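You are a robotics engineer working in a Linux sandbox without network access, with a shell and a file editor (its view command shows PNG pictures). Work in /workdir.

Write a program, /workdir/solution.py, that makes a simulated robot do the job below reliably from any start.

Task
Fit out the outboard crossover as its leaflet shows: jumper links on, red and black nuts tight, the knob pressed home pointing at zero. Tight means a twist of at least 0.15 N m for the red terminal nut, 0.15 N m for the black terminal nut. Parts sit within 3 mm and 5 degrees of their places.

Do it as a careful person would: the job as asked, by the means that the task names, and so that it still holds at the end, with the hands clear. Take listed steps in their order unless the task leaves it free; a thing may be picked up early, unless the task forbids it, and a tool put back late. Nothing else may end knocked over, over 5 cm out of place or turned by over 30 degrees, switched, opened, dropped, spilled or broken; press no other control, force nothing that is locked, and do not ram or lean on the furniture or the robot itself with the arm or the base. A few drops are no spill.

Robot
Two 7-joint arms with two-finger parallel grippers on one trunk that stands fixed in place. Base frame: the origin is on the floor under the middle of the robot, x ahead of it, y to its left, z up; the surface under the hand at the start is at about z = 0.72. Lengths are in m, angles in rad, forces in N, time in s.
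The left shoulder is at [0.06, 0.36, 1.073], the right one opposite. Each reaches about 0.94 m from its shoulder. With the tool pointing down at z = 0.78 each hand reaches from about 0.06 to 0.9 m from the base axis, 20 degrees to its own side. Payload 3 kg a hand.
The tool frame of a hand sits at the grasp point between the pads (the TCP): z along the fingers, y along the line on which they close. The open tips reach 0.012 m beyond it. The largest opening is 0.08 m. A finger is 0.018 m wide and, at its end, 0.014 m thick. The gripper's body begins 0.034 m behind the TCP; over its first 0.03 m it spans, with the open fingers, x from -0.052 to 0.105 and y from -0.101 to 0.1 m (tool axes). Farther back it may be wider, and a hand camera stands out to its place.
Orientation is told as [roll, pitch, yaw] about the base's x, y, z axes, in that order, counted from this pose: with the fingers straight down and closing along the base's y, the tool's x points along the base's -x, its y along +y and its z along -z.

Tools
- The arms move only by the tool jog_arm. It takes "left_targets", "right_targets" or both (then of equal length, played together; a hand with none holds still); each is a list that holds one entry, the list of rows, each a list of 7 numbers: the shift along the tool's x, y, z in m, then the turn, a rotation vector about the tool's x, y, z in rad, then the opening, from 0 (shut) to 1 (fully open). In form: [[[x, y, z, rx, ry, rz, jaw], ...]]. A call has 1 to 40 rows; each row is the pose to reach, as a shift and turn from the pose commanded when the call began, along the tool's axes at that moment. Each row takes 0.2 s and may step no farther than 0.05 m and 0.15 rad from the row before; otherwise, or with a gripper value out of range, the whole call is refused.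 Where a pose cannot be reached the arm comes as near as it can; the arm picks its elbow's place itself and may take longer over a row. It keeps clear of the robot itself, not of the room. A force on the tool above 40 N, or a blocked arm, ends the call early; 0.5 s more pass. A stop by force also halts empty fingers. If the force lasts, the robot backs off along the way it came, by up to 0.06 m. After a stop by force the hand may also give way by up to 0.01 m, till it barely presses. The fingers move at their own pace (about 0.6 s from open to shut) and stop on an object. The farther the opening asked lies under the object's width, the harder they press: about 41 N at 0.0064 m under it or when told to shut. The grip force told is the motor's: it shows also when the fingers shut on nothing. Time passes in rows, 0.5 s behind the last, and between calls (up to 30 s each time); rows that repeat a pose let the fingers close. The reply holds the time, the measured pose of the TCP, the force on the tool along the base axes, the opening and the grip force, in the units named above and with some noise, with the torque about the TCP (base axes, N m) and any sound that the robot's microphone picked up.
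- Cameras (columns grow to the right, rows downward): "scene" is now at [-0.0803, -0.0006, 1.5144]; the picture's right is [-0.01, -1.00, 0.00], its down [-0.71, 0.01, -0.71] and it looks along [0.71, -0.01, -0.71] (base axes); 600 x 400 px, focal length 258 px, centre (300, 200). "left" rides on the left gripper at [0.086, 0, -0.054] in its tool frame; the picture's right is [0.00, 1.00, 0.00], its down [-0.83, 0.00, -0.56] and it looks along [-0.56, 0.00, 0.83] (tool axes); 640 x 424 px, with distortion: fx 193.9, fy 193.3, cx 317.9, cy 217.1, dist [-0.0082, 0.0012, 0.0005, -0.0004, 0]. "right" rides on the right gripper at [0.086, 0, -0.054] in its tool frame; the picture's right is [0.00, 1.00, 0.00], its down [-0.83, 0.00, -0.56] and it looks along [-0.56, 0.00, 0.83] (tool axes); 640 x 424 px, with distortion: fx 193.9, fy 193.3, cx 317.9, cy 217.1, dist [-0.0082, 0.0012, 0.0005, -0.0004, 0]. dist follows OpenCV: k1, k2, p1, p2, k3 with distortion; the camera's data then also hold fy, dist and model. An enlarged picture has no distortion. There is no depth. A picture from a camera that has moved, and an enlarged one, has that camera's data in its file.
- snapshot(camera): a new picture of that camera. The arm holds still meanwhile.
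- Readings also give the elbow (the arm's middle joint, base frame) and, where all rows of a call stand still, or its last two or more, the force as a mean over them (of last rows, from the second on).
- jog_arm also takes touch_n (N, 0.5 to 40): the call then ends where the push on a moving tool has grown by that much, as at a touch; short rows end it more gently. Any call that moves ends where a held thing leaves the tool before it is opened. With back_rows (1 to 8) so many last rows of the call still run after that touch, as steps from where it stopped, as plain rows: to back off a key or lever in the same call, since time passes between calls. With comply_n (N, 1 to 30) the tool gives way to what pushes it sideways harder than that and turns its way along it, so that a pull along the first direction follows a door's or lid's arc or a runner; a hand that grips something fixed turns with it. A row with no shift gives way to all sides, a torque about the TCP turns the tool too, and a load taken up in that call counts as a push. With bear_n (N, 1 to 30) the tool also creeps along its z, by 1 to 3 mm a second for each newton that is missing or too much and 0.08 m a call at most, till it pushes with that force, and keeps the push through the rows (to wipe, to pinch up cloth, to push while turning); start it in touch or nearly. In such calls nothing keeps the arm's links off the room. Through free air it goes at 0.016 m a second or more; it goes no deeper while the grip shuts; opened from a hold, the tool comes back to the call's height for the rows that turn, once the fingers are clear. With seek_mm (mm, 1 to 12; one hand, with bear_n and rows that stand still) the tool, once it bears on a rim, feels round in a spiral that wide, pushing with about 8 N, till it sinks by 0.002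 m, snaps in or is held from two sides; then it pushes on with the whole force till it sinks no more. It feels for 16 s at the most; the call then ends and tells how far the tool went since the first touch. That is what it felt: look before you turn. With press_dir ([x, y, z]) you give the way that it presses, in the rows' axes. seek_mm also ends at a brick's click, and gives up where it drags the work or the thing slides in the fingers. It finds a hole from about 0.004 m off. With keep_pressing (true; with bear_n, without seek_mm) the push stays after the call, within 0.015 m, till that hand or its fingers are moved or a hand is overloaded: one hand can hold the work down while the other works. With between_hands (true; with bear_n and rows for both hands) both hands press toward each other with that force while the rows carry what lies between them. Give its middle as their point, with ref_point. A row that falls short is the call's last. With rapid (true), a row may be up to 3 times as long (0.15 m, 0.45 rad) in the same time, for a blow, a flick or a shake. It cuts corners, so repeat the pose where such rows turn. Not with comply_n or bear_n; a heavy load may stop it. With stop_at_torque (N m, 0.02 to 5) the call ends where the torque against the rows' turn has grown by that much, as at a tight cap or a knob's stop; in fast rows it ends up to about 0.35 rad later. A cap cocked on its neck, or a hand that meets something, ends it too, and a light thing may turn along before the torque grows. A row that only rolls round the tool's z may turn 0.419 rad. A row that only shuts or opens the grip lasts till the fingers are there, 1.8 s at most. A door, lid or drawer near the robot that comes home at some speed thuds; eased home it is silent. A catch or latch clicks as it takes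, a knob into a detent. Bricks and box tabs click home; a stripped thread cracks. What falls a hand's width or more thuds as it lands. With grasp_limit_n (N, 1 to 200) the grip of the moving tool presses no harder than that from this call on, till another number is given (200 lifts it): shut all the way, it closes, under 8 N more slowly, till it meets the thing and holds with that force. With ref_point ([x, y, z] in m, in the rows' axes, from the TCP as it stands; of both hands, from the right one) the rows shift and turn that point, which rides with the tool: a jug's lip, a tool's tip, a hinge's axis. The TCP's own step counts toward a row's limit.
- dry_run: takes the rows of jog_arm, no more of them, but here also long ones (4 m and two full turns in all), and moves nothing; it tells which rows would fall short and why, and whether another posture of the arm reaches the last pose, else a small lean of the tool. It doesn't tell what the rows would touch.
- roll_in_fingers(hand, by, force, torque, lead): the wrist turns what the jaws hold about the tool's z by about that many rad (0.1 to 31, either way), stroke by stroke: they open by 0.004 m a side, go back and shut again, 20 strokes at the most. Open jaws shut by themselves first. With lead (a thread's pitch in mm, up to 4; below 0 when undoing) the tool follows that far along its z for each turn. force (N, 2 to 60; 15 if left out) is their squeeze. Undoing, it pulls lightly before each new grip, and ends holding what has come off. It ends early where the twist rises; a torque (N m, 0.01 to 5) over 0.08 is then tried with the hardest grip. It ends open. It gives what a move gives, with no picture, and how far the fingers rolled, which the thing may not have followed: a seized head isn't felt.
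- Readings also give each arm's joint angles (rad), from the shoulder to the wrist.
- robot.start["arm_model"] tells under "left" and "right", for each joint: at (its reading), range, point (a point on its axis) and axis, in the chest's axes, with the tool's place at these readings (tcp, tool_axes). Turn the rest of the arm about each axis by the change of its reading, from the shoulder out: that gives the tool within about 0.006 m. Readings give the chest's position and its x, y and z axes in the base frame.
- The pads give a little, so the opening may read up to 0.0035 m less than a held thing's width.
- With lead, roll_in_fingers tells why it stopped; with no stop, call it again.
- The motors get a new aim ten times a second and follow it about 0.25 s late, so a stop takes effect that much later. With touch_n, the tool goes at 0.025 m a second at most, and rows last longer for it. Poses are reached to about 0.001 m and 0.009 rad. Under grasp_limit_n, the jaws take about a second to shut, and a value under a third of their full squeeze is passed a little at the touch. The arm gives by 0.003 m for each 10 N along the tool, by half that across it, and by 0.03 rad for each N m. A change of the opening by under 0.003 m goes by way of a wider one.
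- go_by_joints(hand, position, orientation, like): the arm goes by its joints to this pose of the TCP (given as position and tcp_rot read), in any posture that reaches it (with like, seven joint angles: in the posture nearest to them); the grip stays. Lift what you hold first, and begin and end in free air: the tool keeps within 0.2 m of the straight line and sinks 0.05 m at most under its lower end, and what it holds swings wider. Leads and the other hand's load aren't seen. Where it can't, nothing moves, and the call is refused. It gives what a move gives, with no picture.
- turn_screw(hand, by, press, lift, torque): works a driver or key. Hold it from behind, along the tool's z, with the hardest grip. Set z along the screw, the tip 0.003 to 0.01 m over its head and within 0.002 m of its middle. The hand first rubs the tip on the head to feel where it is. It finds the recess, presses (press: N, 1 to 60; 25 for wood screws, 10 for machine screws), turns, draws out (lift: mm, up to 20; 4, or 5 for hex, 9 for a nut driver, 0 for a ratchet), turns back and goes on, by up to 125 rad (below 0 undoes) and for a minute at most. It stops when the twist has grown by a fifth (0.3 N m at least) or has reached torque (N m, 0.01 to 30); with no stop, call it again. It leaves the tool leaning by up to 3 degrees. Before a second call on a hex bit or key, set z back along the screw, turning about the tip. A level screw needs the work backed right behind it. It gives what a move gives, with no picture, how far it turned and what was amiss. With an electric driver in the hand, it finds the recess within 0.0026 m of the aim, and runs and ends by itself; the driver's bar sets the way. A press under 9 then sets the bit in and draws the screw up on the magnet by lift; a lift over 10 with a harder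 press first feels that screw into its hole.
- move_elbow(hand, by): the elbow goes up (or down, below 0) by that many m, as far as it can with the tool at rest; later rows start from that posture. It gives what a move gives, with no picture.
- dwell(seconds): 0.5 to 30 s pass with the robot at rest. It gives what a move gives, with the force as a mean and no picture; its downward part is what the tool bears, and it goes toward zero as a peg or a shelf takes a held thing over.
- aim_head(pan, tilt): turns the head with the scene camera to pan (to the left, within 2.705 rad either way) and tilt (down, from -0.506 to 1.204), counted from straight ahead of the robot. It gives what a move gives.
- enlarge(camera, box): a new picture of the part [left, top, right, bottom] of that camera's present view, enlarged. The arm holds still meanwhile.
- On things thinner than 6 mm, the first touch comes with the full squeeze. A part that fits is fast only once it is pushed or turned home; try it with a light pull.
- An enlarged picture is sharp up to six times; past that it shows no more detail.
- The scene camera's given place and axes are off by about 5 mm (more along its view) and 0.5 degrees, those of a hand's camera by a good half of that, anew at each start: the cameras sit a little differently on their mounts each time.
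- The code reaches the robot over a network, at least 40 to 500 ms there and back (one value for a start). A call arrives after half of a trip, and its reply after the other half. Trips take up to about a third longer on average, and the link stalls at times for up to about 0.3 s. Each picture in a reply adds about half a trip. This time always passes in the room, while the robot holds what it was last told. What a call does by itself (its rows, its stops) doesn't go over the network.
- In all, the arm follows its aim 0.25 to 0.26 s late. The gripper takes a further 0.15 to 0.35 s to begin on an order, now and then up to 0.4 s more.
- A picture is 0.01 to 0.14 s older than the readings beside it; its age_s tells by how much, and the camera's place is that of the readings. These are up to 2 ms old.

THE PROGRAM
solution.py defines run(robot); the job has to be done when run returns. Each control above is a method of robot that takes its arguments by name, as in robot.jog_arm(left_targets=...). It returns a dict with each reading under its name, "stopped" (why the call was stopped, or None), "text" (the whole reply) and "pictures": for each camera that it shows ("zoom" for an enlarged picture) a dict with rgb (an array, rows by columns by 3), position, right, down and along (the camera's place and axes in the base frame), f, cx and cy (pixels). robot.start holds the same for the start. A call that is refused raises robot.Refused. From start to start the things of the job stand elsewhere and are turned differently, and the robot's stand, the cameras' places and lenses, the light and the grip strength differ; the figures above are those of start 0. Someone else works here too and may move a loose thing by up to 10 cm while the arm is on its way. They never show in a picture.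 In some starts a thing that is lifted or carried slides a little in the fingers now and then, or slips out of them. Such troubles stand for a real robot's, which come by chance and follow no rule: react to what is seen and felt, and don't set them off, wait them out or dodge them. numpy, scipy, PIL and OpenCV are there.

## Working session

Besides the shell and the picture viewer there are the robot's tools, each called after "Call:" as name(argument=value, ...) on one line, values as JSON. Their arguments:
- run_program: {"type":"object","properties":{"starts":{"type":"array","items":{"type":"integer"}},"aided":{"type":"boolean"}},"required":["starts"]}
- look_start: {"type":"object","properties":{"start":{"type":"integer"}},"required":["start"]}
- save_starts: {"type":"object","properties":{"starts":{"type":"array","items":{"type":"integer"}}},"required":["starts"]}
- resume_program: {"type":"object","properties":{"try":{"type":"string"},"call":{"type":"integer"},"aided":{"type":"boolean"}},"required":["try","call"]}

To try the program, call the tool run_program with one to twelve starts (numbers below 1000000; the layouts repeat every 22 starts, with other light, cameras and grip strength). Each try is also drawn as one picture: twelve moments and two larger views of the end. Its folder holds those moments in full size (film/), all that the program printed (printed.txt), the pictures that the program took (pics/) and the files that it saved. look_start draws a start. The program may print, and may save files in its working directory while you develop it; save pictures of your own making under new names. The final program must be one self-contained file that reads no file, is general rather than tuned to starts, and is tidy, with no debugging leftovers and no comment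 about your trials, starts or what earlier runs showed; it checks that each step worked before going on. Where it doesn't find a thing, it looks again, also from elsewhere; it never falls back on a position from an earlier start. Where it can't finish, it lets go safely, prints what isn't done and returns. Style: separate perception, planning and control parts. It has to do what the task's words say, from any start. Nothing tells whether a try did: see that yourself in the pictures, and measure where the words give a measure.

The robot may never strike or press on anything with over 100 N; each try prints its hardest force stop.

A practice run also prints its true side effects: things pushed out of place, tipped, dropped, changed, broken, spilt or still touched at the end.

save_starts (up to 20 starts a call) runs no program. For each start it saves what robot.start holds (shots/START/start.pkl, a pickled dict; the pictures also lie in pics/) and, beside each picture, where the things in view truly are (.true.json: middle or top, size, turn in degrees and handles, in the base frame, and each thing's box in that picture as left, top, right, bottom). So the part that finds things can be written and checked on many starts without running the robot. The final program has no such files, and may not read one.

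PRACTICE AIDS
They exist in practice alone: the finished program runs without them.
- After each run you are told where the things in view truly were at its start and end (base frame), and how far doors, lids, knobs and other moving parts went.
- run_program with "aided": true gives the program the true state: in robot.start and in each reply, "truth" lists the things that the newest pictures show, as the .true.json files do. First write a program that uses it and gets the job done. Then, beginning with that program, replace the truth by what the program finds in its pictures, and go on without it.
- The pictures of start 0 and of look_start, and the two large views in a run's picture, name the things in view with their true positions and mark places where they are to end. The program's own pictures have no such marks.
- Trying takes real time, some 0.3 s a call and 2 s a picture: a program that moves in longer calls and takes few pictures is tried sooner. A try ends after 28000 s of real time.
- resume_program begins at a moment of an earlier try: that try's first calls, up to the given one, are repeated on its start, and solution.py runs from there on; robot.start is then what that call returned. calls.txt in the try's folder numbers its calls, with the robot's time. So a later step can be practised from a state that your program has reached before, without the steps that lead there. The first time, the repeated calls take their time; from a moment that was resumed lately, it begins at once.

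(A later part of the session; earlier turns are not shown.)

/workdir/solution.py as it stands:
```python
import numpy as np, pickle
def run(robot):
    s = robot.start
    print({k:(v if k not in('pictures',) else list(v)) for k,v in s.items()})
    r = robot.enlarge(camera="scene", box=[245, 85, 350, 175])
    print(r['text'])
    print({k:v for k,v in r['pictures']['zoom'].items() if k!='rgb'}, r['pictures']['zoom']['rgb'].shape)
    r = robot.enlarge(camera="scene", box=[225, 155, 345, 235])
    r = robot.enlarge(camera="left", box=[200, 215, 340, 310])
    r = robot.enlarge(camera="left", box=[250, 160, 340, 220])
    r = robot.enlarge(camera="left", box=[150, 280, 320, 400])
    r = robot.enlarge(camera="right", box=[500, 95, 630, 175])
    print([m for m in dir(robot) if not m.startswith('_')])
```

View /workdir/runs/002_start0/pics/001_zoom.png

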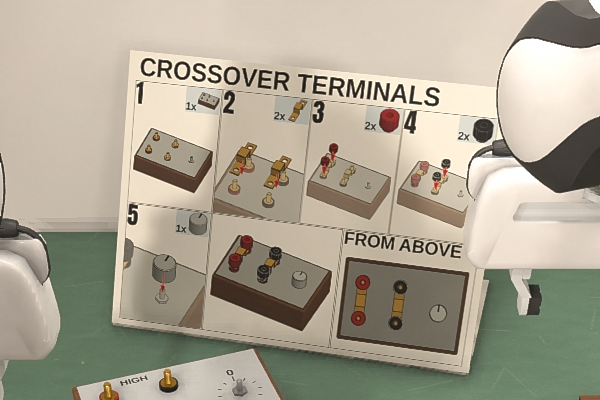

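View /workdir/runs/002_start0/pics/002_zoom.png

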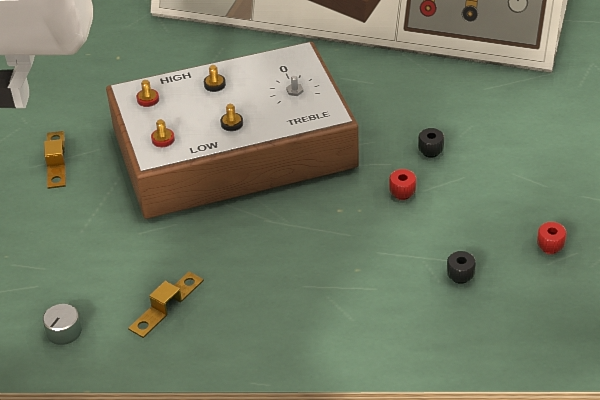

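View /workdir/runs/002_start0/pics/003_zoom.png

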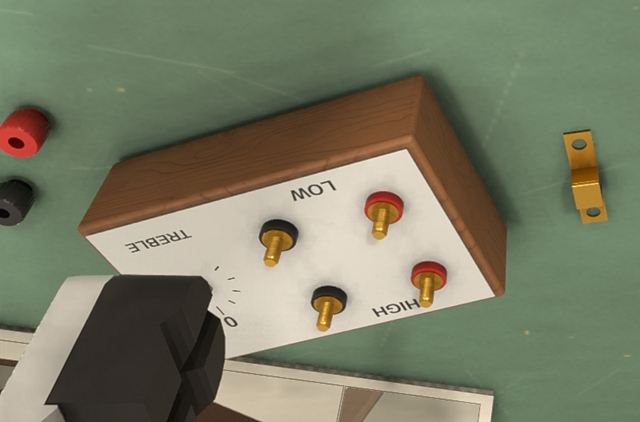

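View /workdir/runs/002_start0/pics/004_zoom.png

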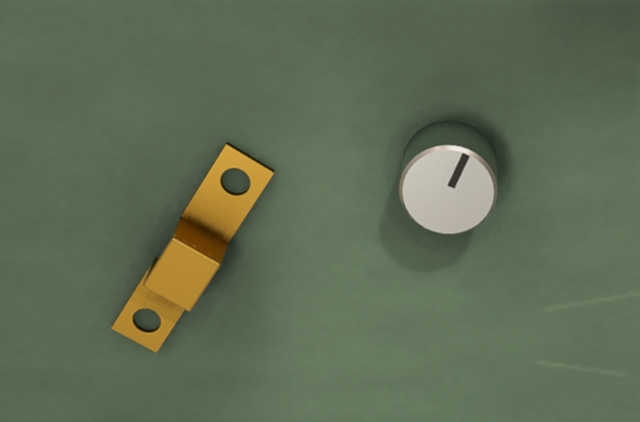

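View /workdir/runs/002_start0/film.png

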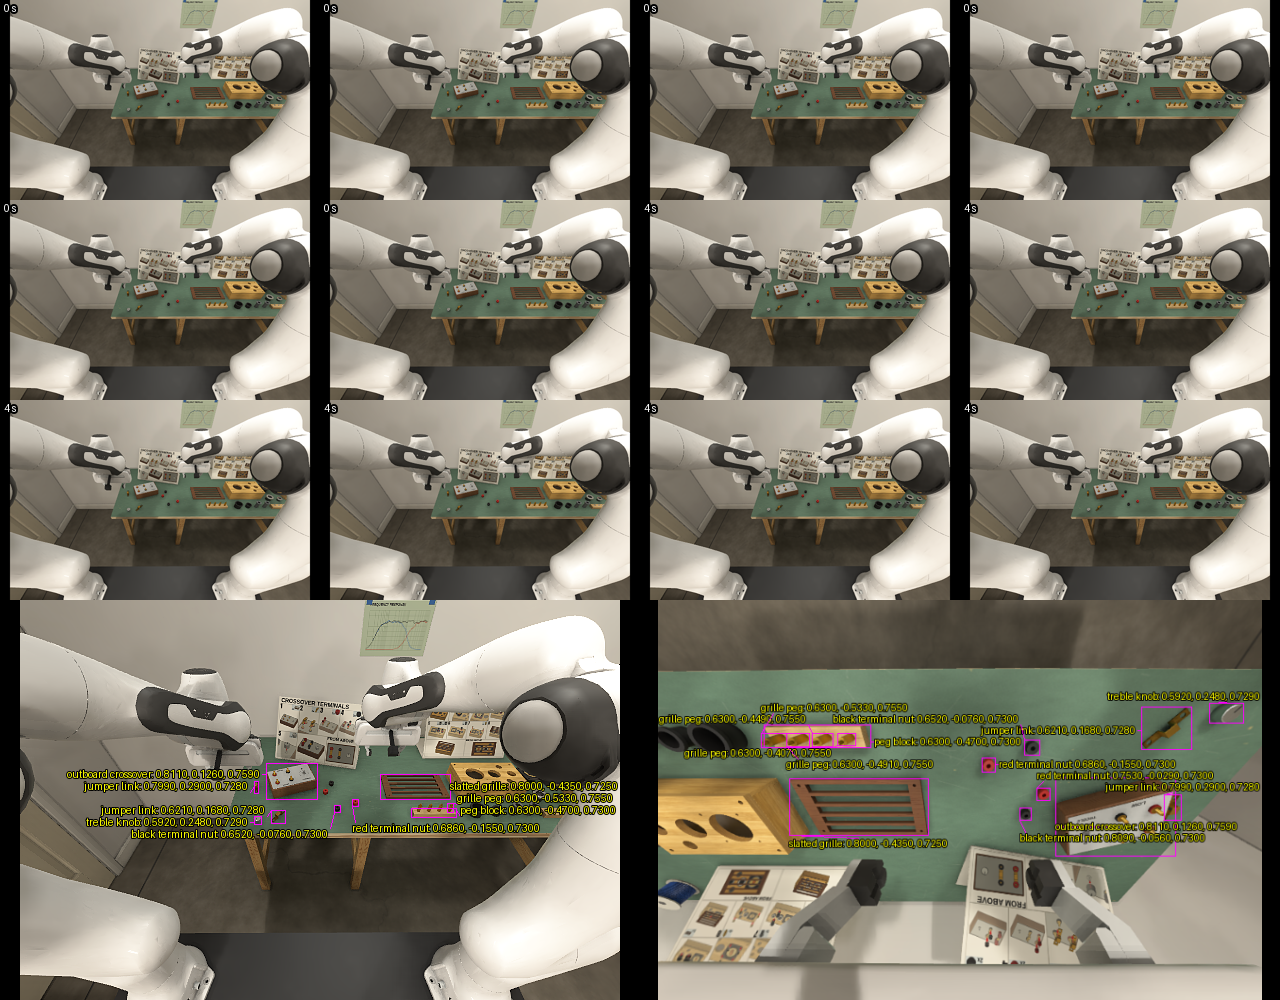

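```bash
cd /workdir; cat > /tmp/a.py <<'EOF'
import pickle, json, numpy as np
from PIL import Image
ims=[]
for s in range(20):
    st=pickle.load(open(f'shots/{s}/start.pkl','rb'))
    th={}
    for c in ('scene','left','right'):
        for t in json.load(open(f'shots/{s}/pics/000_{c}.true.json'))['things']:
            th[(t['name'],tuple(t['centre']))]=t
    print(s, st['left_position'], st['right_position'], st['chest position'], st['head pan, tilt'])
    for (n,c),t in sorted(th.items()):
        if any(k in n for k in('cross','jumper','terminal','treble')):
            print('   ',n,c,t['size'],t['yaw'],t['tilt'],t['foot_top_z'], {k:v for k,v in t.items() if k not in('name','centre','size','yaw','tilt','foot_top_z','box')} or '')
    print('    others', sorted({n for n,c in th if not any(k in n for k in('cross','jumper','terminal','treble'))}))
    ims.append(st['pictures']['scene']['rgb'][40:280,100:500])
for k in range(2):
    sub=ims[k*10:k*10+10]+[np.zeros_like(ims[0])]*2
    Image.fromarray(np.vstack([np.hstack(sub[i*3:i*3+3]) for i in range(4)])).save(f'/tmp/m{k}.png')
EOF
python3 /tmp/a.py
```

```text
0 [0.5123, 0.2593, 1.0381] [0.6331, -0.2145, 1.0262] [0.0, 0.0001, 1.073] [-0.007, 0.787]
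    black terminal nut (0.652, -0.076, 0.73) [0.024, 0.024, 0.02] 40.0 0 [0.72, 0.74] 
    black terminal nut (0.809, -0.056, 0.73) [0.024, 0.024, 0.02] -109.0 0 [0.72, 0.74] 
    jumper link (0.621, 0.168, 0.728) [0.016, 0.076, 0.016] -125.0 0 [0.72, 0.736] 
    jumper link (0.799, 0.29, 0.728) [0.016, 0.076, 0.016] 100.0 0 [0.72, 0.736] 
    outboard crossover (0.811, 0.126, 0.759) [0.2, 0.132, 0.079] -70.0 0 [0.72, 0.799] 
    red terminal nut (0.686, -0.155, 0.73) [0.024, 0.024, 0.02] 112.0 0 [0.72, 0.74] 
    red terminal nut (0.753, -0.029, 0.73) [0.024, 0.024, 0.02] 115.0 0 [0.72, 0.74] 
    treble knob (0.592, 0.248, 0.729) [0.028, 0.028, 0.019] 66.0 0 [0.72, 0.739] 
    others ['grille peg', 'peg block', 'slatted grille']
1 [0.5358, 0.1841, 1.051] [0.5869, -0.2315, 0.9825] [0.0, 0.0001, 1.073] [-0.072, 0.812]
    black terminal nut (0.691, -0.172, 0.73) [0.024, 0.024, 0.02] 64.0 0 [0.72, 0.74] 
    black terminal nut (0.796, -0.14, 0.73) [0.024, 0.024, 0.02] 122.0 0 [0.72, 0.74] 
    jumper link (0.739, 0.278, 0.728) [0.016, 0.076, 0.016] 67.0 0 [0.72, 0.736] 
    jumper link (0.749, 0.177, 0.728) [0.016, 0.076, 0.016] -99.0 0 [0.72, 0.736] 
    outboard crossover (0.742, 0.013, 0.759) [0.2, 0.132, 0.079] 175.0 0 [0.72, 0.799] 
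    red terminal nut (0.731, -0.258, 0.73) [0.024, 0.024, 0.02] 59.0 0 [0.72, 0.74] 
    red terminal nut (0.852, -0.121, 0.73) [0.024, 0.024, 0.02] -116.0 0 [0.72, 0.74] 
    treble knob (0.58, 0.147, 0.729) [0.028, 0.028, 0.019] -51.0 0 [0.72, 0.739] 
    others ['grille peg', 'peg block', 'slatted grille']
2 [0.6368, 0.2766, 1.0509] [0.4687, -0.2513, 1.032] [0.0001, 0.0001, 1.073] [0.038, 0.78]
    black terminal nut (0.63, -0.236, 0.73) [0.024, 0.024, 0.02] -67.0 0 [0.72, 0.74] 
    black terminal nut (0.83, -0.161, 0.73) [0.024, 0.024, 0.02] 173.0 0 [0.72, 0.74] 
    jumper link (0.622, 0.189, 0.728) [0.016, 0.076, 0.016] -120.0 0 [0.72, 0.736] 
    jumper link (0.767, 0.272, 0.728) [0.016, 0.076, 0.016] -8.0 0 [0.72, 0.736] 
    outboard crossover (0.707, 0.041, 0.759) [0.2, 0.132, 0.079] 179.0 0 [0.72, 0.799] 
    red terminal nut (0.699, -0.095, 0.73) [0.024, 0.024, 0.02] -14.0 0 [0.72, 0.74] 
    red terminal nut (0.778, -0.216, 0.73) [0.024, 0.024, 0.02] -83.0 0 [0.72, 0.74] 
    treble knob (0.698, 0.299, 0.729) [0.028, 0.028, 0.019] 12.0 0 [0.72, 0.739] 
    others ['grille peg', 'peg block']
3 [0.5979, 0.2462, 1.0361] [0.5465, -0.2063, 0.9837] [0.0, -0.0001, 1.073] [0.103, 0.723]
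    black terminal nut (0.791, -0.19, 0.73) [0.024, 0.024, 0.02] 115.0 0 [0.72, 0.74] 
    black terminal nut (0.885, -0.064, 0.73) [0.024, 0.024, 0.02] 161.0 0 [0.72, 0.74] 
    jumper link (0.776, 0.338, 0.728) [0.016, 0.076, 0.016] -119.0 0 [0.72, 0.736] 
    jumper link (0.792, 0.235, 0.728) [0.016, 0.076, 0.016] -1.0 0 [0.72, 0.736] 
    outboard crossover (0.794, 0.101, 0.759) [0.2, 0.132, 0.079] 178.0 0 [0.72, 0.799] 
    red terminal nut (0.717, -0.055, 0.73) [0.024, 0.024, 0.02] 44.0 0 [0.72, 0.74] 
    red terminal nut (0.844, -0.219, 0.73) [0.024, 0.024, 0.02] -11.0 0 [0.72, 0.74] 
    treble knob (0.668, 0.276, 0.729) [0.028, 0.028, 0.019] 66.0 0 [0.72, 0.739] 
    others ['grille peg', 'peg block']
4 [0.5433, 0.1946, 1.0785] [0.5029, -0.2012, 1.0305] [0.0001, 0.0001, 1.073] [-0.058, 0.78]
    black terminal nut (0.703, -0.245, 0.73) [0.024, 0.024, 0.02] 105.0 0 [0.72, 0.74] 
    black terminal nut (0.82, -0.129, 0.73) [0.024, 0.024, 0.02] -136.0 0 [0.72, 0.74] 
    jumper link (0.737, 0.222, 0.728) [0.016, 0.076, 0.016] 103.0 0 [0.72, 0.736] 
    jumper link (0.839, 0.169, 0.728) [0.016, 0.076, 0.016] -26.0 0 [0.72, 0.736] 
    outboard crossover (0.781, 0.011, 0.759) [0.2, 0.132, 0.079] -163.0 0 [0.72, 0.799] 
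    red terminal nut (0.608, -0.28, 0.73) [0.024, 0.024, 0.02] 78.0 0 [0.72, 0.74] 
    red terminal nut (0.651, -0.132, 0.73) [0.024, 0.024, 0.02] 168.0 0 [0.72, 0.74] 
    treble knob (0.606, 0.087, 0.729) [0.028, 0.028, 0.019] -57.0 0 [0.72, 0.739] 
    others ['grille peg']
5 [0.4954, 0.1464, 1.0243] [0.4515, -0.2707, 1.0291] [-0.0002, -0.0, 1.073] [0.012, 0.759]
    black terminal nut (0.632, -0.249, 0.73) [0.024, 0.024, 0.02] 126.0 0 [0.72, 0.74] 
    black terminal nut (0.738, -0.091, 0.73) [0.024, 0.024, 0.02] 34.0 0 [0.72, 0.74] 
    jumper link (0.706, 0.185, 0.728) [0.016, 0.076, 0.016] -84.0 0 [0.72, 0.736] 
    jumper link (0.857, 0.243, 0.728) [0.016, 0.076, 0.016] 47.0 0 [0.72, 0.736] 
    outboard crossover (0.725, 0.035, 0.759) [0.2, 0.132, 0.079] -9.0 0 [0.72, 0.799] 
    red terminal nut (0.698, -0.174, 0.73) [0.024, 0.024, 0.02] 111.0 0 [0.72, 0.74] 
    red terminal nut (0.846, -0.266, 0.73) [0.024, 0.024, 0.02] 20.0 0 [0.72, 0.74] 
    treble knob (0.633, 0.257, 0.729) [0.028, 0.028, 0.019] 9.0 0 [0.72, 0.739] 
    others ['grille peg', 'peg block']
6 [0.6074, 0.2363, 1.0523] [0.4846, -0.1941, 1.0878] [-0.0001, -0.0, 1.073] [-0.047, 0.759]
    black terminal nut (0.725, -0.131, 0.73) [0.024, 0.024, 0.02] 115.0 0 [0.72, 0.74] 
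    black terminal nut (0.749, -0.268, 0.73) [0.024, 0.024, 0.02] 164.0 0 [0.72, 0.74] 
    jumper link (0.801, 0.29, 0.728) [0.016, 0.076, 0.016] 80.0 0 [0.72, 0.736] 
    jumper link (0.814, 0.194, 0.728) [0.016, 0.076, 0.016] -83.0 0 [0.72, 0.736] 
    outboard crossover (0.789, 0.029, 0.759) [0.2, 0.132, 0.079] -92.0 0 [0.72, 0.799] 
    red terminal nut (0.672, -0.213, 0.73) [0.024, 0.024, 0.02] 62.0 0 [0.72, 0.74] 
    red terminal nut (0.826, -0.123, 0.73) [0.024, 0.024, 0.02] -110.0 0 [0.72, 0.74] 
    treble knob (0.665, 0.131, 0.729) [0.028, 0.028, 0.019] 19.0 0 [0.72, 0.739] 
    others ['grille peg']
7 [0.6201, 0.3196, 1.0462] [0.5762, -0.1586, 1.0549] [-0.0, -0.0001, 1.073] [0.124, 0.866]
    black terminal nut (0.748, 0.163, 0.73) [0.024, 0.024, 0.02] -110.0 0 [0.72, 0.74] 
    black terminal nut (0.77, -0.045, 0.73) [0.024, 0.024, 0.02] -160.0 0 [0.72, 0.74] 
    jumper link (0.371, -0.05, 0.728) [0.016, 0.076, 0.016] 8.0 0 [0.72, 0.736] 
    jumper link (0.402, 0.215, 0.728) [0.016, 0.076, 0.016] -79.0 0 [0.72, 0.736] 
    outboard crossover (0.557, 0.094, 0.759) [0.2, 0.132, 0.079] 70.0 0 [0.72, 0.799] 
    red terminal nut (0.689, -0.05, 0.73) [0.024, 0.024, 0.02] 162.0 0 [0.72, 0.74] 
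    red terminal nut (0.872, 0.187, 0.73) [0.024, 0.024, 0.02] -82.0 0 [0.72, 0.74] 
    treble knob (0.452, -0.12, 0.729) [0.028, 0.028, 0.019] 22.0 0 [0.72, 0.739] 
    others ['leaflet']
8 [0.6253, 0.2088, 1.0549] [0.5156, -0.2723, 1.0608] [0.0001, -0.0002, 1.0727] [-0.126, 0.803]
    black terminal nut (0.705, -0.324, 0.73) [0.024, 0.024, 0.02] -20.0 0 [0.72, 0.74] 
    black terminal nut (0.767, -0.245, 0.73) [0.024, 0.024, 0.02] -125.0 0 [0.72, 0.74] 
    jumper link (0.648, 0.2, 0.728) [0.016, 0.076, 0.016] -48.0 0 [0.72, 0.736] 
    jumper link (0.717, 0.085, 0.728) [0.016, 0.076, 0.016] 107.0 0 [0.72, 0.736] 
    outboard crossover (0.779, -0.044, 0.759) [0.2, 0.132, 0.079] -7.0 0 [0.72, 0.799] 
    red terminal nut (0.627, -0.262, 0.73) [0.024, 0.024, 0.02] 124.0 0 [0.72, 0.74] 
    red terminal nut (0.679, -0.154, 0.73) [0.024, 0.024, 0.02] -5.0 0 [0.72, 0.74] 
    treble knob (0.64, 0.135, 0.729) [0.028, 0.028, 0.019] -4.0 0 [0.72, 0.739] 
    others ['grille peg']
9 [0.5745, 0.1226, 1.079] [0.4804, -0.2455, 0.9944] [-0.0001, 0.0, 1.073] [-0.068, 0.763]
    black terminal nut (0.604, -0.284, 0.73) [0.024, 0.024, 0.02] 175.0 0 [0.72, 0.74] 
    black terminal nut (0.725, -0.249, 0.73) [0.024, 0.024, 0.02] -81.0 0 [0.72, 0.74] 
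    jumper link (0.633, 0.175, 0.728) [0.016, 0.076, 0.016] -123.0 0 [0.72, 0.736] 
    jumper link (0.745, 0.08, 0.728) [0.016, 0.076, 0.016] -174.0 0 [0.72, 0.736] 
    outboard crossover (0.77, -0.078, 0.759) [0.2, 0.132, 0.079] 164.0 0 [0.72, 0.799] 
    red terminal nut (0.661, -0.253, 0.73) [0.024, 0.024, 0.02] 117.0 0 [0.72, 0.74] 
    red terminal nut (0.839, -0.28, 0.73) [0.024, 0.024, 0.02] 113.0 0 [0.72, 0.74] 
    treble knob (0.647, 0.066, 0.729) [0.028, 0.028, 0.019] -82.0 0 [0.72, 0.739] 
    others ['grille peg']
10 [0.5738, 0.0305, 1.0752] [0.4001, -0.3372, 1.069] [0.0, 0.0001, 1.073] [-0.211, 0.834]
    black terminal nut (0.741, -0.113, 0.73) [0.024, 0.024, 0.02] -64.0 0 [0.72, 0.74] 
    black terminal nut (0.803, -0.357, 0.73) [0.024, 0.024, 0.02] -94.0 0 [0.72, 0.74] 
    jumper link (0.485, -0.004, 0.728) [0.016, 0.076, 0.016] -151.0 0 [0.72, 0.736] 
    jumper link (0.512, 0.074, 0.728) [0.016, 0.076, 0.016] -11.0 0 [0.72, 0.736] 
    outboard crossover (0.586, -0.204, 0.759) [0.2, 0.132, 0.079] -125.0 0 [0.72, 0.799] 
    red terminal nut (0.717, -0.286, 0.73) [0.024, 0.024, 0.02] -25.0 0 [0.72, 0.74] 
    red terminal nut (0.788, -0.154, 0.73) [0.024, 0.024, 0.02] 25.0 0 [0.72, 0.74] 
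    treble knob (0.465, -0.107, 0.729) [0.028, 0.028, 0.019] -110.0 0 [0.72, 0.739] 
    others ['leaflet']
11 [0.6193, 0.148, 1.0009] [0.533, -0.3368, 1.0383] [-0.0001, -0.0001, 1.073] [-0.091, 0.757]
    black terminal nut (0.616, -0.114, 0.73) [0.024, 0.024, 0.02] -5.0 0 [0.72, 0.74] 
    black terminal nut (0.744, -0.316, 0.73) [0.024, 0.024, 0.02] 96.0 0 [0.72, 0.74] 
    jumper link (0.685, 0.218, 0.728) [0.016, 0.076, 0.016] 148.0 0 [0.72, 0.736] 
    jumper link (0.845, 0.075, 0.728) [0.016, 0.076, 0.016] -80.0 0 [0.72, 0.736] 
    outboard crossover (0.805, -0.048, 0.759) [0.2, 0.132, 0.079] -14.0 0 [0.72, 0.799] 
    red terminal nut (0.617, -0.043, 0.73) [0.024, 0.024, 0.02] -164.0 0 [0.72, 0.74] 
    red terminal nut (0.807, -0.21, 0.73) [0.024, 0.024, 0.02] 67.0 0 [0.72, 0.74] 
    treble knob (0.688, 0.08, 0.729) [0.028, 0.028, 0.019] -10.0 0 [0.72, 0.739] 
    others ['grille peg', 'peg block']
12 [0.58, 0.2279, 1.0478] [0.5084, -0.1752, 1.0629] [-0.0001, 0.0, 1.0732] [-0.021, 0.764]
    black terminal nut (0.637, -0.097, 0.73) [0.024, 0.024, 0.02] -105.0 0 [0.72, 0.74] 
    black terminal nut (0.869, -0.122, 0.73) [0.024, 0.024, 0.02] -57.0 0 [0.72, 0.74] 
    jumper link (0.757, 0.273, 0.728) [0.016, 0.076, 0.016] 129.0 0 [0.72, 0.736] 
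    jumper link (0.864, 0.284, 0.728) [0.016, 0.076, 0.016] 134.0 0 [0.72, 0.736] 
    outboard crossover (0.787, 0.046, 0.759) [0.2, 0.132, 0.079] 114.0 0 [0.72, 0.799] 
    red terminal nut (0.734, -0.107, 0.73) [0.024, 0.024, 0.02] 87.0 0 [0.72, 0.74] 
    red terminal nut (0.798, -0.175, 0.73) [0.024, 0.024, 0.02] 107.0 0 [0.72, 0.74] 
    treble knob (0.64, 0.19, 0.729) [0.028, 0.028, 0.019] 76.0 0 [0.72, 0.739] 
    others ['grille peg']
13 [0.583, 0.3674, 1.017] [0.5956, -0.1448, 1.0079] [0.0, 0.0002, 1.0729] [0.143, 0.885]
    black terminal nut (0.738, -0.003, 0.73) [0.024, 0.024, 0.02] 128.0 0 [0.72, 0.74] 
    black terminal nut (0.76, 0.116, 0.73) [0.024, 0.024, 0.02] -79.0 0 [0.72, 0.74] 
    jumper link (0.393, 0.156, 0.728) [0.016, 0.076, 0.016] 27.0 0 [0.72, 0.736] 
    jumper link (0.401, -0.065, 0.728) [0.016, 0.076, 0.016] 95.0 0 [0.72, 0.736] 
    outboard crossover (0.606, 0.086, 0.759) [0.2, 0.132, 0.079] -109.0 0 [0.72, 0.799] 
    red terminal nut (0.613, -0.093, 0.73) [0.024, 0.024, 0.02] -94.0 0 [0.72, 0.74] 
    red terminal nut (0.845, 0.096, 0.73) [0.024, 0.024, 0.02] -53.0 0 [0.72, 0.74] 
    treble knob (0.457, 0.019, 0.729) [0.028, 0.028, 0.019] 36.0 0 [0.72, 0.739] 
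    others ['leaflet']
14 [0.6097, 0.2777, 1.0683] [0.568, -0.3206, 1.0913] [0.0001, 0.0, 1.0731] [0.005, 0.773]
    black terminal nut (0.653, -0.202, 0.73) [0.024, 0.024, 0.02] -55.0 0 [0.72, 0.74] 
    black terminal nut (0.764, -0.161, 0.73) [0.024, 0.024, 0.02] -163.0 0 [0.72, 0.74] 
    jumper link (0.661, 0.174, 0.728) [0.016, 0.076, 0.016] -166.0 0 [0.72, 0.736] 
    jumper link (0.811, 0.235, 0.728) [0.016, 0.076, 0.016] 175.0 0 [0.72, 0.736] 
    outboard crossover (0.739, 0.008, 0.759) [0.2, 0.132, 0.079] 158.0 0 [0.72, 0.799] 
    red terminal nut (0.815, -0.129, 0.73) [0.024, 0.024, 0.02] 81.0 0 [0.72, 0.74] 
    red terminal nut (0.912, -0.205, 0.73) [0.024, 0.024, 0.02] -1.0 0 [0.72, 0.74] 
    treble knob (0.576, 0.21, 0.729) [0.028, 0.028, 0.019] -130.0 0 [0.72, 0.739] 
    others ['grille peg', 'peg block']
15 [0.6239, 0.2073, 1.0815] [0.6027, -0.2858, 0.9945] [0.0, 0.0, 1.073] [0.012, 0.744]
    black terminal nut (0.783, -0.115, 0.73) [0.024, 0.024, 0.02] 111.0 0 [0.72, 0.74] 
    black terminal nut (0.787, -0.182, 0.73) [0.024, 0.024, 0.02] 71.0 0 [0.72, 0.74] 
    jumper link (0.75, 0.248, 0.728) [0.016, 0.076, 0.016] 125.0 0 [0.72, 0.736] 
    jumper link (0.836, 0.149, 0.728) [0.016, 0.076, 0.016] 41.0 0 [0.72, 0.736] 
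    outboard crossover (0.775, 0.009, 0.759) [0.2, 0.132, 0.079] 174.0 0 [0.72, 0.799] 
    red terminal nut (0.647, -0.138, 0.73) [0.024, 0.024, 0.02] -114.0 0 [0.72, 0.74] 
    red terminal nut (0.87, -0.246, 0.73) [0.024, 0.024, 0.02] 133.0 0 [0.72, 0.74] 
    treble knob (0.653, 0.201, 0.729) [0.028, 0.028, 0.019] -81.0 0 [0.72, 0.739] 
    others ['grille peg', 'peg block', 'slatted grille']
16 [0.4942, 0.1465, 1.076] [0.6305, -0.2995, 1.0866] [-0.0001, 0.0, 1.073] [0.005, 0.785]
    black terminal nut (0.705, -0.236, 0.73) [0.024, 0.024, 0.02] -27.0 0 [0.72, 0.74] 
    black terminal nut (0.816, -0.146, 0.73) [0.024, 0.024, 0.02] 76.0 0 [0.72, 0.74] 
    jumper link (0.732, 0.114, 0.728) [0.016, 0.076, 0.016] 175.0 0 [0.72, 0.736] 
    jumper link (0.749, 0.225, 0.728) [0.016, 0.076, 0.016] -80.0 0 [0.72, 0.736] 
    outboard crossover (0.738, -0.017, 0.759) [0.2, 0.132, 0.079] -178.0 0 [0.72, 0.799] 
    red terminal nut (0.599, -0.186, 0.73) [0.024, 0.024, 0.02] -110.0 0 [0.72, 0.74] 
    red terminal nut (0.779, -0.236, 0.73) [0.024, 0.024, 0.02] 67.0 0 [0.72, 0.74] 
    treble knob (0.623, 0.091, 0.729) [0.028, 0.028, 0.019] 132.0 0 [0.72, 0.739] 
    others ['grille peg', 'peg block', 'slatted grille']
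17 [0.4878, 0.1867, 1.0818] [0.5909, -0.2032, 1.0591] [-0.0001, -0.0, 1.0731] [0.14, 0.922]
    black terminal nut (0.727, 0.156, 0.73) [0.024, 0.024, 0.02] -166.0 0 [0.72, 0.74] 
    black terminal nut (0.841, 0.061, 0.73) [0.024, 0.024, 0.02] -122.0 0 [0.72, 0.74] 
    jumper link (0.301, 0.021, 0.728) [0.016, 0.076, 0.016] -150.0 0 [0.72, 0.736] 
    jumper link (0.388, 0.033, 0.728) [0.016, 0.076, 0.016] 24.0 0 [0.72, 0.736] 
    outboard crossover (0.578, 0.047, 0.759) [0.2, 0.132, 0.079] -85.0 0 [0.72, 0.799] 
    red terminal nut (0.727, -0.047, 0.73) [0.024, 0.024, 0.02] -74.0 0 [0.72, 0.74] 
    red terminal nut (0.771, 0.009, 0.73) [0.024, 0.024, 0.02] 139.0 0 [0.72, 0.74] 
    treble knob (0.364, -0.1, 0.729) [0.028, 0.028, 0.019] 21.0 0 [0.72, 0.739] 
    others ['leaflet']
18 [0.5028, 0.1153, 1.0101] [0.4946, -0.3449, 0.9987] [0.0001, -0.0, 1.0731] [-0.002, 0.784]
    black terminal nut (0.713, -0.193, 0.73) [0.024, 0.024, 0.02] 108.0 0 [0.72, 0.74] 
    black terminal nut (0.782, -0.247, 0.73) [0.024, 0.024, 0.02] 82.0 0 [0.72, 0.74] 
    jumper link (0.676, 0.172, 0.728) [0.016, 0.076, 0.016] -24.0 0 [0.72, 0.736] 
    jumper link (0.849, 0.1, 0.728) [0.016, 0.076, 0.016] -158.0 0 [0.72, 0.736] 
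    outboard crossover (0.715, -0.028, 0.759) [0.2, 0.132, 0.079] -98.0 0 [0.72, 0.799] 
    red terminal nut (0.648, -0.205, 0.73) [0.024, 0.024, 0.02] 136.0 0 [0.72, 0.74] 
    red terminal nut (0.801, -0.302, 0.73) [0.024, 0.024, 0.02] -22.0 0 [0.72, 0.74] 
    treble knob (0.601, 0.197, 0.729) [0.028, 0.028, 0.019] -57.0 0 [0.72, 0.739] 
    others ['grille peg', 'peg block']
19 [0.4993, 0.2306, 1.0534] [0.5728, -0.209, 1.0532] [0.0001, -0.0001, 1.0731] [-0.063, 0.792]
    black terminal nut (0.637, -0.132, 0.73) [0.024, 0.024, 0.02] 2.0 0 [0.72, 0.74] 
    black terminal nut (0.847, -0.162, 0.73) [0.024, 0.024, 0.02] 102.0 0 [0.72, 0.74] 
    jumper link (0.627, 0.208, 0.728) [0.016, 0.076, 0.016] 103.0 0 [0.72, 0.736] 
    jumper link (0.838, 0.223, 0.728) [0.016, 0.076, 0.016] -108.0 0 [0.72, 0.736] 
    outboard crossover (0.761, 0.049, 0.759) [0.2, 0.132, 0.079] -169.0 0 [0.72, 0.799] 
    red terminal nut (0.732, -0.14, 0.73) [0.024, 0.024, 0.02] 62.0 0 [0.72, 0.74] 
    red terminal nut (0.838, -0.259, 0.73) [0.024, 0.024, 0.02] 164.0 0 [0.72, 0.74] 
    treble knob (0.728, 0.191, 0.729) [0.028, 0.028, 0.019] 114.0 0 [0.72, 0.739] 
    others ['grille peg']
```

View /tmp/m0.png

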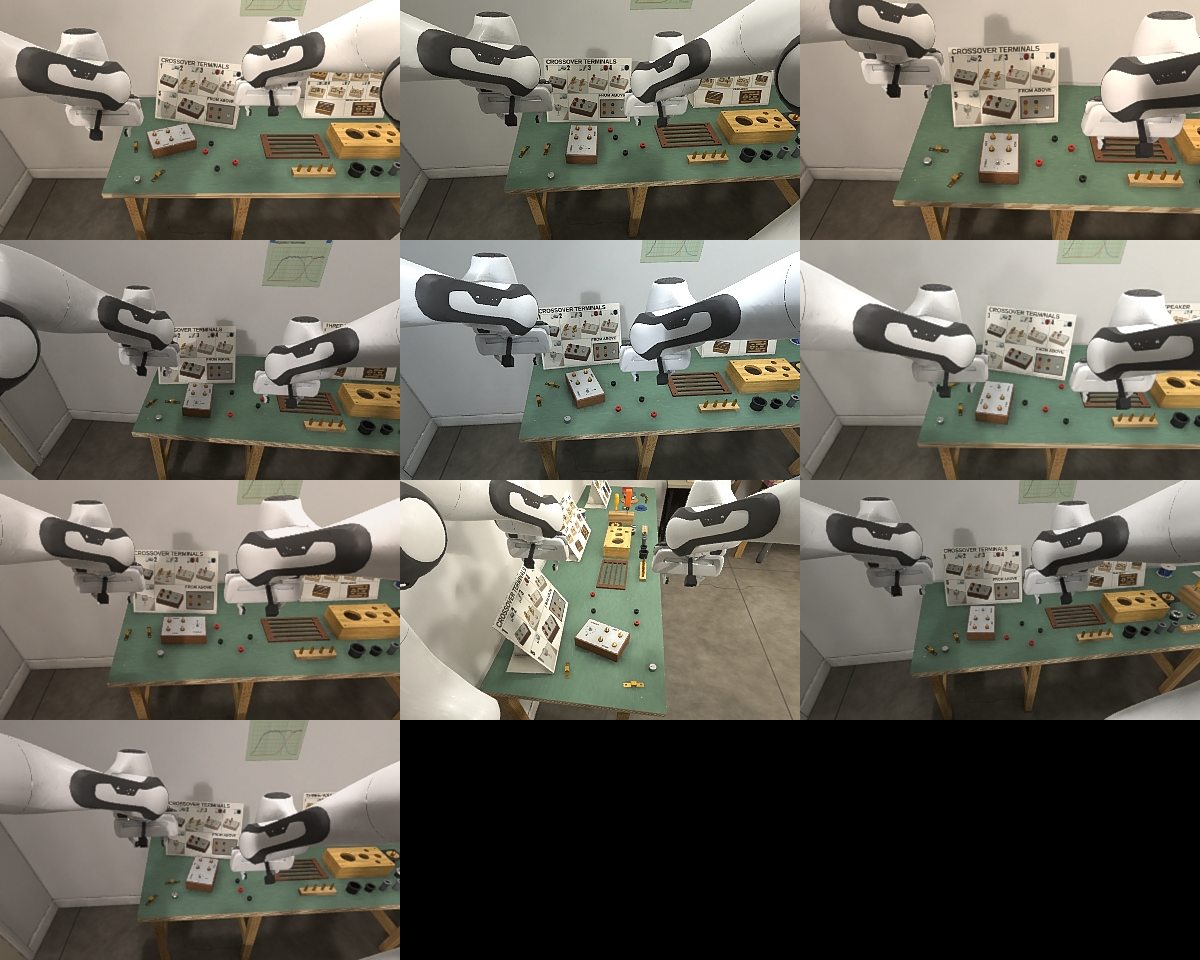

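View /tmp/m1.png

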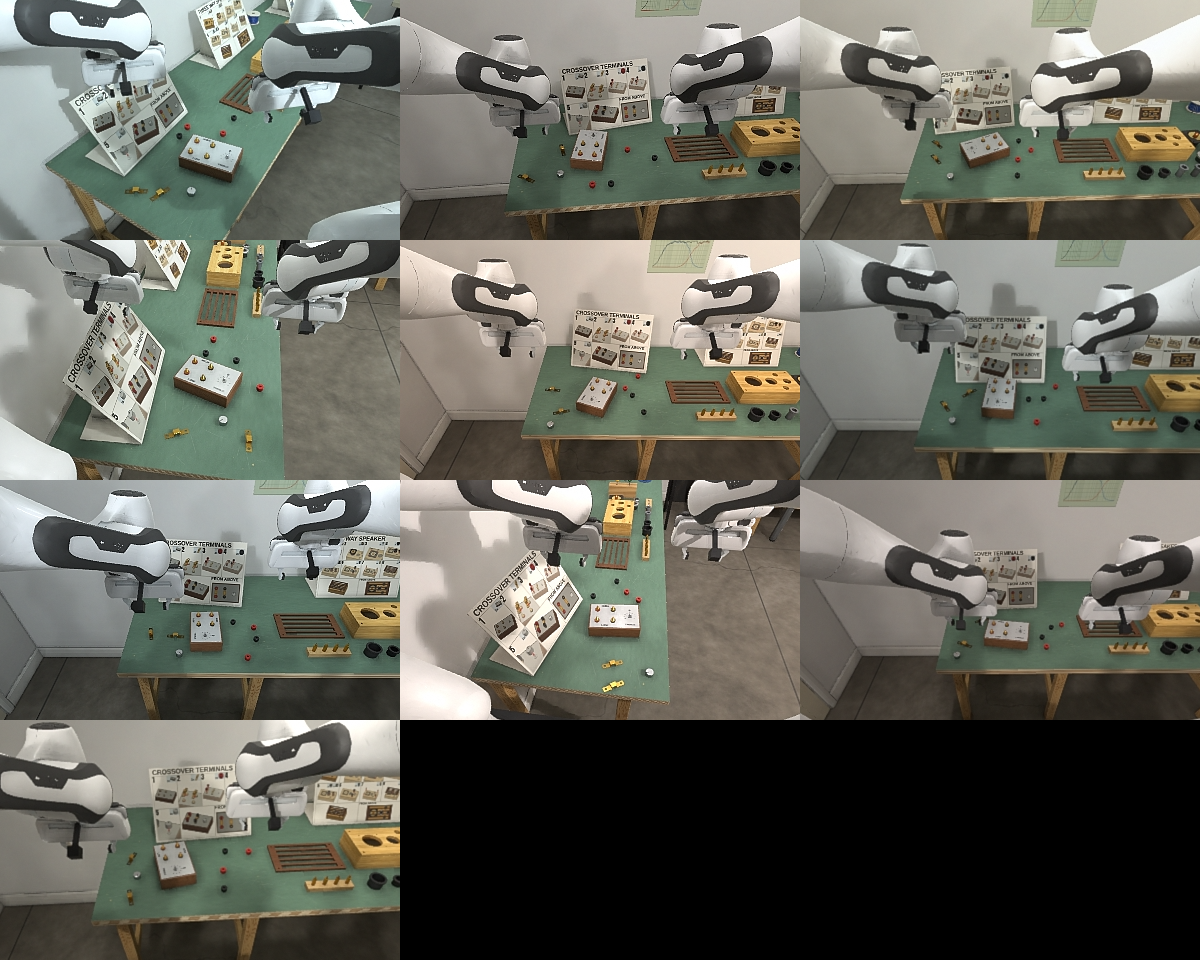

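```bash
mkdir -p /workdir/dev; cd /workdir/dev; cat > base.py <<'EOF'
import numpy as np, time, pickle
from scipy.spatial.transform import Rotation as Rot
R0 = np.diag([-1., 1., -1.])
def rpy2R(r): return Rot.from_euler('xyz', r).as_matrix() @ R0
def down(yaw, tilt=0., az=0.):
    ax = np.array([np.sin(az), -np.cos(az), 0.])
    return Rot.from_rotvec(ax*tilt).as_matrix() @ Rot.from_euler('z', yaw).as_matrix() @ R0
class A:
    def __init__(s, robot, side):
        s.r, s.side = robot, side
        s.upd(robot.start); s.jaw = min(1, s.gap/0.08)
    def upd(s, r):
        s.last = r
        s.p = np.array(r[s.side+'_position']); s.R = rpy2R(r[s.side+'_tcp_rot']); s.gap = r[s.side+'_finger_gap']
        s.F = np.array(r[s.side+'_contact_force']); s.T = np.array(r[s.side+'_ft_torque']); s.q = np.array(r[s.side+'_joint angles'])
        return r
    def rows(s, p, R, jaw, step=0.04, rstep=0.14):
        d = s.R.T @ (np.array(p) - s.p); w = Rot.from_matrix(s.R.T @ R).as_rotvec()
        n = int(max(1, np.ceil(np.linalg.norm(d)/step), np.ceil(np.linalg.norm(w)/rstep)))
        return [[*map(float, d*k/n), *map(float, w*k/n), jaw] for k in range(1, n+1)]
    def jog(s, rows, **kw):
        return s.upd(s.r.jog_arm(**{s.side+'_targets': [rows]}, **kw))
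    def go(s, p, R=None, jaw=None, step=0.04, hold=0, **kw):
        if jaw is not None: s.jaw = jaw
        rows = s.rows(p, s.R if R is None else R, s.jaw, step)
        r = s.jog(rows + [rows[-1]]*hold, **kw)
        s.say('go %s' % np.round(p, 4))
        return r
    def grip(s, jaw, **kw):
        s.jaw = jaw
        r = s.jog([[0,0,0,0,0,0,jaw]], **kw); s.say('grip'); return r
    def say(s, w):
        r = s.last
        extra = [l for l in r['text'].split('\n') if not l.startswith(('left_', 'right_', 'chest', 'head', 'time'))]
        print(f"{r['time']:.1f} {s.side} {w} -> p {s.p} rpy {r[s.side+'_tcp_rot']} F {s.F} T {s.T} gap {s.gap} g {r[s.side+'_grasp_force']} stop {r['stopped']} {extra}")
EOF
cat > e1.py <<'EOF'
def run(robot):
    L = A(robot, 'left')
    t=time.time()
    r = L.go([0.72, 0.15, 0.92], down(0)); print(r['text'], list(r.get('pictures', {})), time.time()-t, list(r))
    print(L.q)
    t=time.time(); robot.snapshot(camera='left'); print(time.time()-t)
    for p in ([0.80,0.36,0.78],[0.85,0.36,0.78],[0.86,0.36,0.78],[0.87,0.36,0.78],[0.84,0.07,0.78]):
        rows = L.rows(p, down(0), 1.)
        print(p, robot.dry_run(left_targets=[rows])['text'])
    L.go([0.80, 0.10, 0.85], down(0, 0.2, -0.3)); print(L.q)
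    robot.snapshot(camera='left')
    pic = robot.snapshot(camera='left')['pictures']['left']
    def zoom(P, w):
        d = np.array(P) - pic['position']
        u = pic['cx'] + pic['f']*d@pic['right']/(d@pic['along']); v = pic['cy'] + pic['f']*d@pic['down']/(d@pic['along'])
        robot.enlarge(camera='left', box=[int(u-w), int(v-w*.66), int(u+w), int(v+w*.66)])
    zoom([0.84, 0.07, 0.78], 53)
    zoom([0.80, 0.16, 0.78], 120)
    L.go([0.80, 0.10, 0.95], down(0, 0.3, -0.3)); print(L.q)
    L.go([0.83, 0.10, 0.95], down(0, 0.7, -0.3)); print(L.q)
    pic = robot.snapshot(camera='left')['pictures']['left']
    zoom([1.0, 0.10, 0.85], 200)
EOF
cat base.py e1.py > ../solution.py
```

```text
(no output)
```

Call:
run_program(starts=[0])

```text
start 0: the program ran to its end; ended at 14 s after 16 calls; force stops 0; side effects: none; picture: runs/003_start0/film.png
truly, at the start (base frame, m): outboard crossover middle [0.811, 0.126, 0.759], turned -70.0 degrees; jumper link middle [0.621, 0.168, 0.728], turned -125.0 degrees; jumper link middle [0.799, 0.29, 0.728], turned 100.0 degrees; red terminal nut middle [0.686, -0.155, 0.73], turned 112.0 degrees; red terminal nut middle [0.753, -0.029, 0.73], turned 115.0 degrees; black terminal nut middle [0.809, -0.056, 0.73], turned -109.0 degrees; black terminal nut middle [0.652, -0.076, 0.73], turned 40.0 degrees; treble knob middle [0.592, 0.248, 0.729], turned 66.0 degrees; grille peg middle [0.63, -0.407, 0.755], turned -90.0 degrees; grille peg middle [0.63, -0.449, 0.755], turned -90.0 degrees; grille peg middle [0.63, -0.491, 0.755], turned -90.0 degrees; peg block middle [0.63, -0.47, 0.73], turned -90.0 degrees; slatted grille middle [0.8, -0.435, 0.725], turned -90.0 degrees; grille peg middle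 [0.63, -0.533, 0.755], turned -90.0 degrees
truly, at the end (base frame, m): outboard crossover middle [0.811, 0.126, 0.759], turned -70.0 degrees; jumper link middle [0.621, 0.168, 0.728], turned -125.0 degrees; jumper link middle [0.799, 0.29, 0.728], turned 100.0 degrees; red terminal nut middle [0.686, -0.155, 0.73], turned 112.0 degrees; red terminal nut middle [0.753, -0.029, 0.73], turned 115.0 degrees; black terminal nut middle [0.809, -0.056, 0.73], turned -109.0 degrees; black terminal nut middle [0.652, -0.076, 0.73], turned 40.0 degrees; treble knob middle [0.592, 0.248, 0.729], turned 66.0 degrees; leaflet middle [1.066, 0.002, 0.853], turned -103.0 degrees; grille peg middle [0.63, -0.407, 0.755], turned -90.0 degrees; grille peg middle [0.63, -0.449, 0.755], turned -90.0 degrees; grille peg middle [0.63, -0.491, 0.755], turned -90.0 degrees; peg block middle [0.63, -0.47, 0.73], turned -90.0 degrees; slatted grille middle [0.8, -0.435, 0.725], turned -90.0 degrees; grille peg middle [0.63, -0.533, 0.755], turned -90.0 degrees
t_joint angles: [0.201, 0.597, 0.129, 1.609, -0.089, 0.944, 0.358]
left_elbow: [0.2965, 0.3042, 1.2899]
right_position: [0.6329, -0.2144, 1.0265]
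right_tcp_rot: [0.0, -0.002, -0.002]
right_contact_force: [-0.3, 0.7, 0.3]
right_ft_torque: [-0.02, -0.01, -0.03]
right_finger_gap: 0.08
right_grasp_force: 0.0
right_joint angles: [0.175, 0.171, 0.079, 1.969, -0.016, 1.002, 0.262]
right_elbow: [0.1915, -0.3298, 1.3716]
left joints allow a turn about the tool's z of: [4.363, -2.094]
chest position: [-0.0002, 0.0001, 1.073]
chest axes: [[1.0, -0.0001, 0.0002], [0.0001, 1.0, 0.0], [-0.0002, 0.0, 1.0]]
head pan, tilt: [-0.007, 0.787] [] 0.8678290843963623 ['stopped', 'text', 'time', 'left_position', 'left_tcp_rot', 'left_contact_force', 'left_ft_torque', 'left_finger_gap', 'left_grasp_force', 'left_joint angles', 'left_elbow', 'right_position', 'right_tcp_rot', 'right_contact_force', 'right_ft_torque', 'right_finger_gap', 'right_grasp_force', 'right_joint angles', 'right_elbow', "left joints allow a turn about the tool's z of", 'chest position', 'chest axes', 'head pan, tilt', 'pictures']
[ 0.201  0.597  0.129  1.609 -0.089  0.944  0.358]
1.2266685962677002
[0.8, 0.36, 0.78] every row is in reach
[0.85, 0.36, 0.78] every row is in reach
[0.86, 0.36, 0.78] every row is in reach
[0.87, 0.36, 0.78] left hand would fall short: row 8 (row 8: the arm is stretched; short by 0.013 m and 0.0 rad; no clear posture reaches the last pose from here; it does with the tool turned by [0.0, -0.524, 0.0] rad about the base axes)
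[0.84, 0.07, 0.78] left hand would fall short: row 5, 6 (row 5: the arm is stretched; short by 0.008 m and 0.0 rad; no clear posture reaches the last pose from here)
6.8 left go [0.8  0.1  0.85] -> p [0.8017 0.0987 0.8477] rpy [-0.061, -0.192, 0.005] F [ 0.4  0.5 -1. ] T [-0.01 -0.02  0.02] gap 0.08 g 0.1 stop None ["left joints allow a turn about the tool's z of: [4.363, -1.92]"]
[ 0.265  0.929  0.101  1.286 -0.127  0.731  0.405]
11.0 left go [0.8  0.1  0.95] -> p [0.8012 0.0993 0.9505] rpy [-0.092, -0.286, 0.014] F [-0.3 -0.4 -0.3] T [0.   0.   0.01] gap 0.08 g 0.1 stop None ["left joints allow a turn about the tool's z of: [4.363, -2.094]"]
[ 0.257  0.726  0.108  1.405 -0.119  0.717  0.405]
12.7 left go [0.83 0.1  0.95] -> p [0.8295 0.1009 0.9501] rpy [-0.248, -0.665, 0.087] F [-0.1 -0.2  0.5] T [-0.01 -0.01 -0.01] gap 0.08 g 0.0 stop None ["left joints allow a turn about the tool's z of: [4.712, -2.443]"]
[ 0.281  0.737  0.035  1.58  -0.182  0.124  0.471]
```

```bash
cd /workdir; ls runs/003_start0/pics; cat runs/003_start0/calls.txt | cut -c1-150; cat > dev/mont.py <<'EOF'
import sys, numpy as np
from PIL import Image, ImageDraw
def mont(files, out='/tmp/m.png', cols=2, w=640, h=424):
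    ims=[]
    for f in files:
        im=Image.open(f).convert('RGB') if isinstance(f,str) else Image.fromarray(f)
        sc=min(w/im.width,h/im.height); im=im.resize((int(im.width*sc),int(im.height*sc)),Image.LANCZOS)
        c=Image.new('RGB',(w,h)); c.paste(im,(0,0))
        if isinstance(f,str): ImageDraw.Draw(c).text((3,3),'/'.join(f.split('/')[-3::2]),fill=(255,255,0))
        ims.append(np.array(c))
    while len(ims)%cols: ims.append(np.zeros_like(ims[0]))
    Image.fromarray(np.vstack([np.hstack(ims[i:i+cols]) for i in range(0,len(ims),cols)])).save(out)
if __name__=='__main__':
    cols=int(sys.argv[1]); w=int(sys.argv[2])
    mont(sys.argv[3:],cols=cols,w=w,h=int(w*424/640))
EOF
python3 dev/mont.py 2 640 $(ls runs/003_start0/pics/*.png | grep -v 000_)
```

```text
000_left.json
000_left.png
000_right.json
000_right.png
000_scene.json
000_scene.png
002_left.json
002_left.png
010_left.json
010_left.png
011_left.json
011_left.png
012_zoom.json
012_zoom.png
013_zoom.json
013_zoom.png
017_left.json
017_left.png
018_zoom.json
018_zoom.png
1 2.2 s jog_arm
2 2.6 s snapshot
3 3.3 s dry_run
4 3.8 s dry_run
5 4.2 s dry_run
6 4.7 s dry_run
7 5.1 s dry_run
8 6.8 s jog_arm
9 7.3 s snapshot
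10 8.0 s snapshot
11 8.6 s enlarge
12 9.2 s enlarge
13 11.0 s jog_arm
14 12.7 s jog_arm
15 13.2 s snapshot
16 13.8 s enlarge
```

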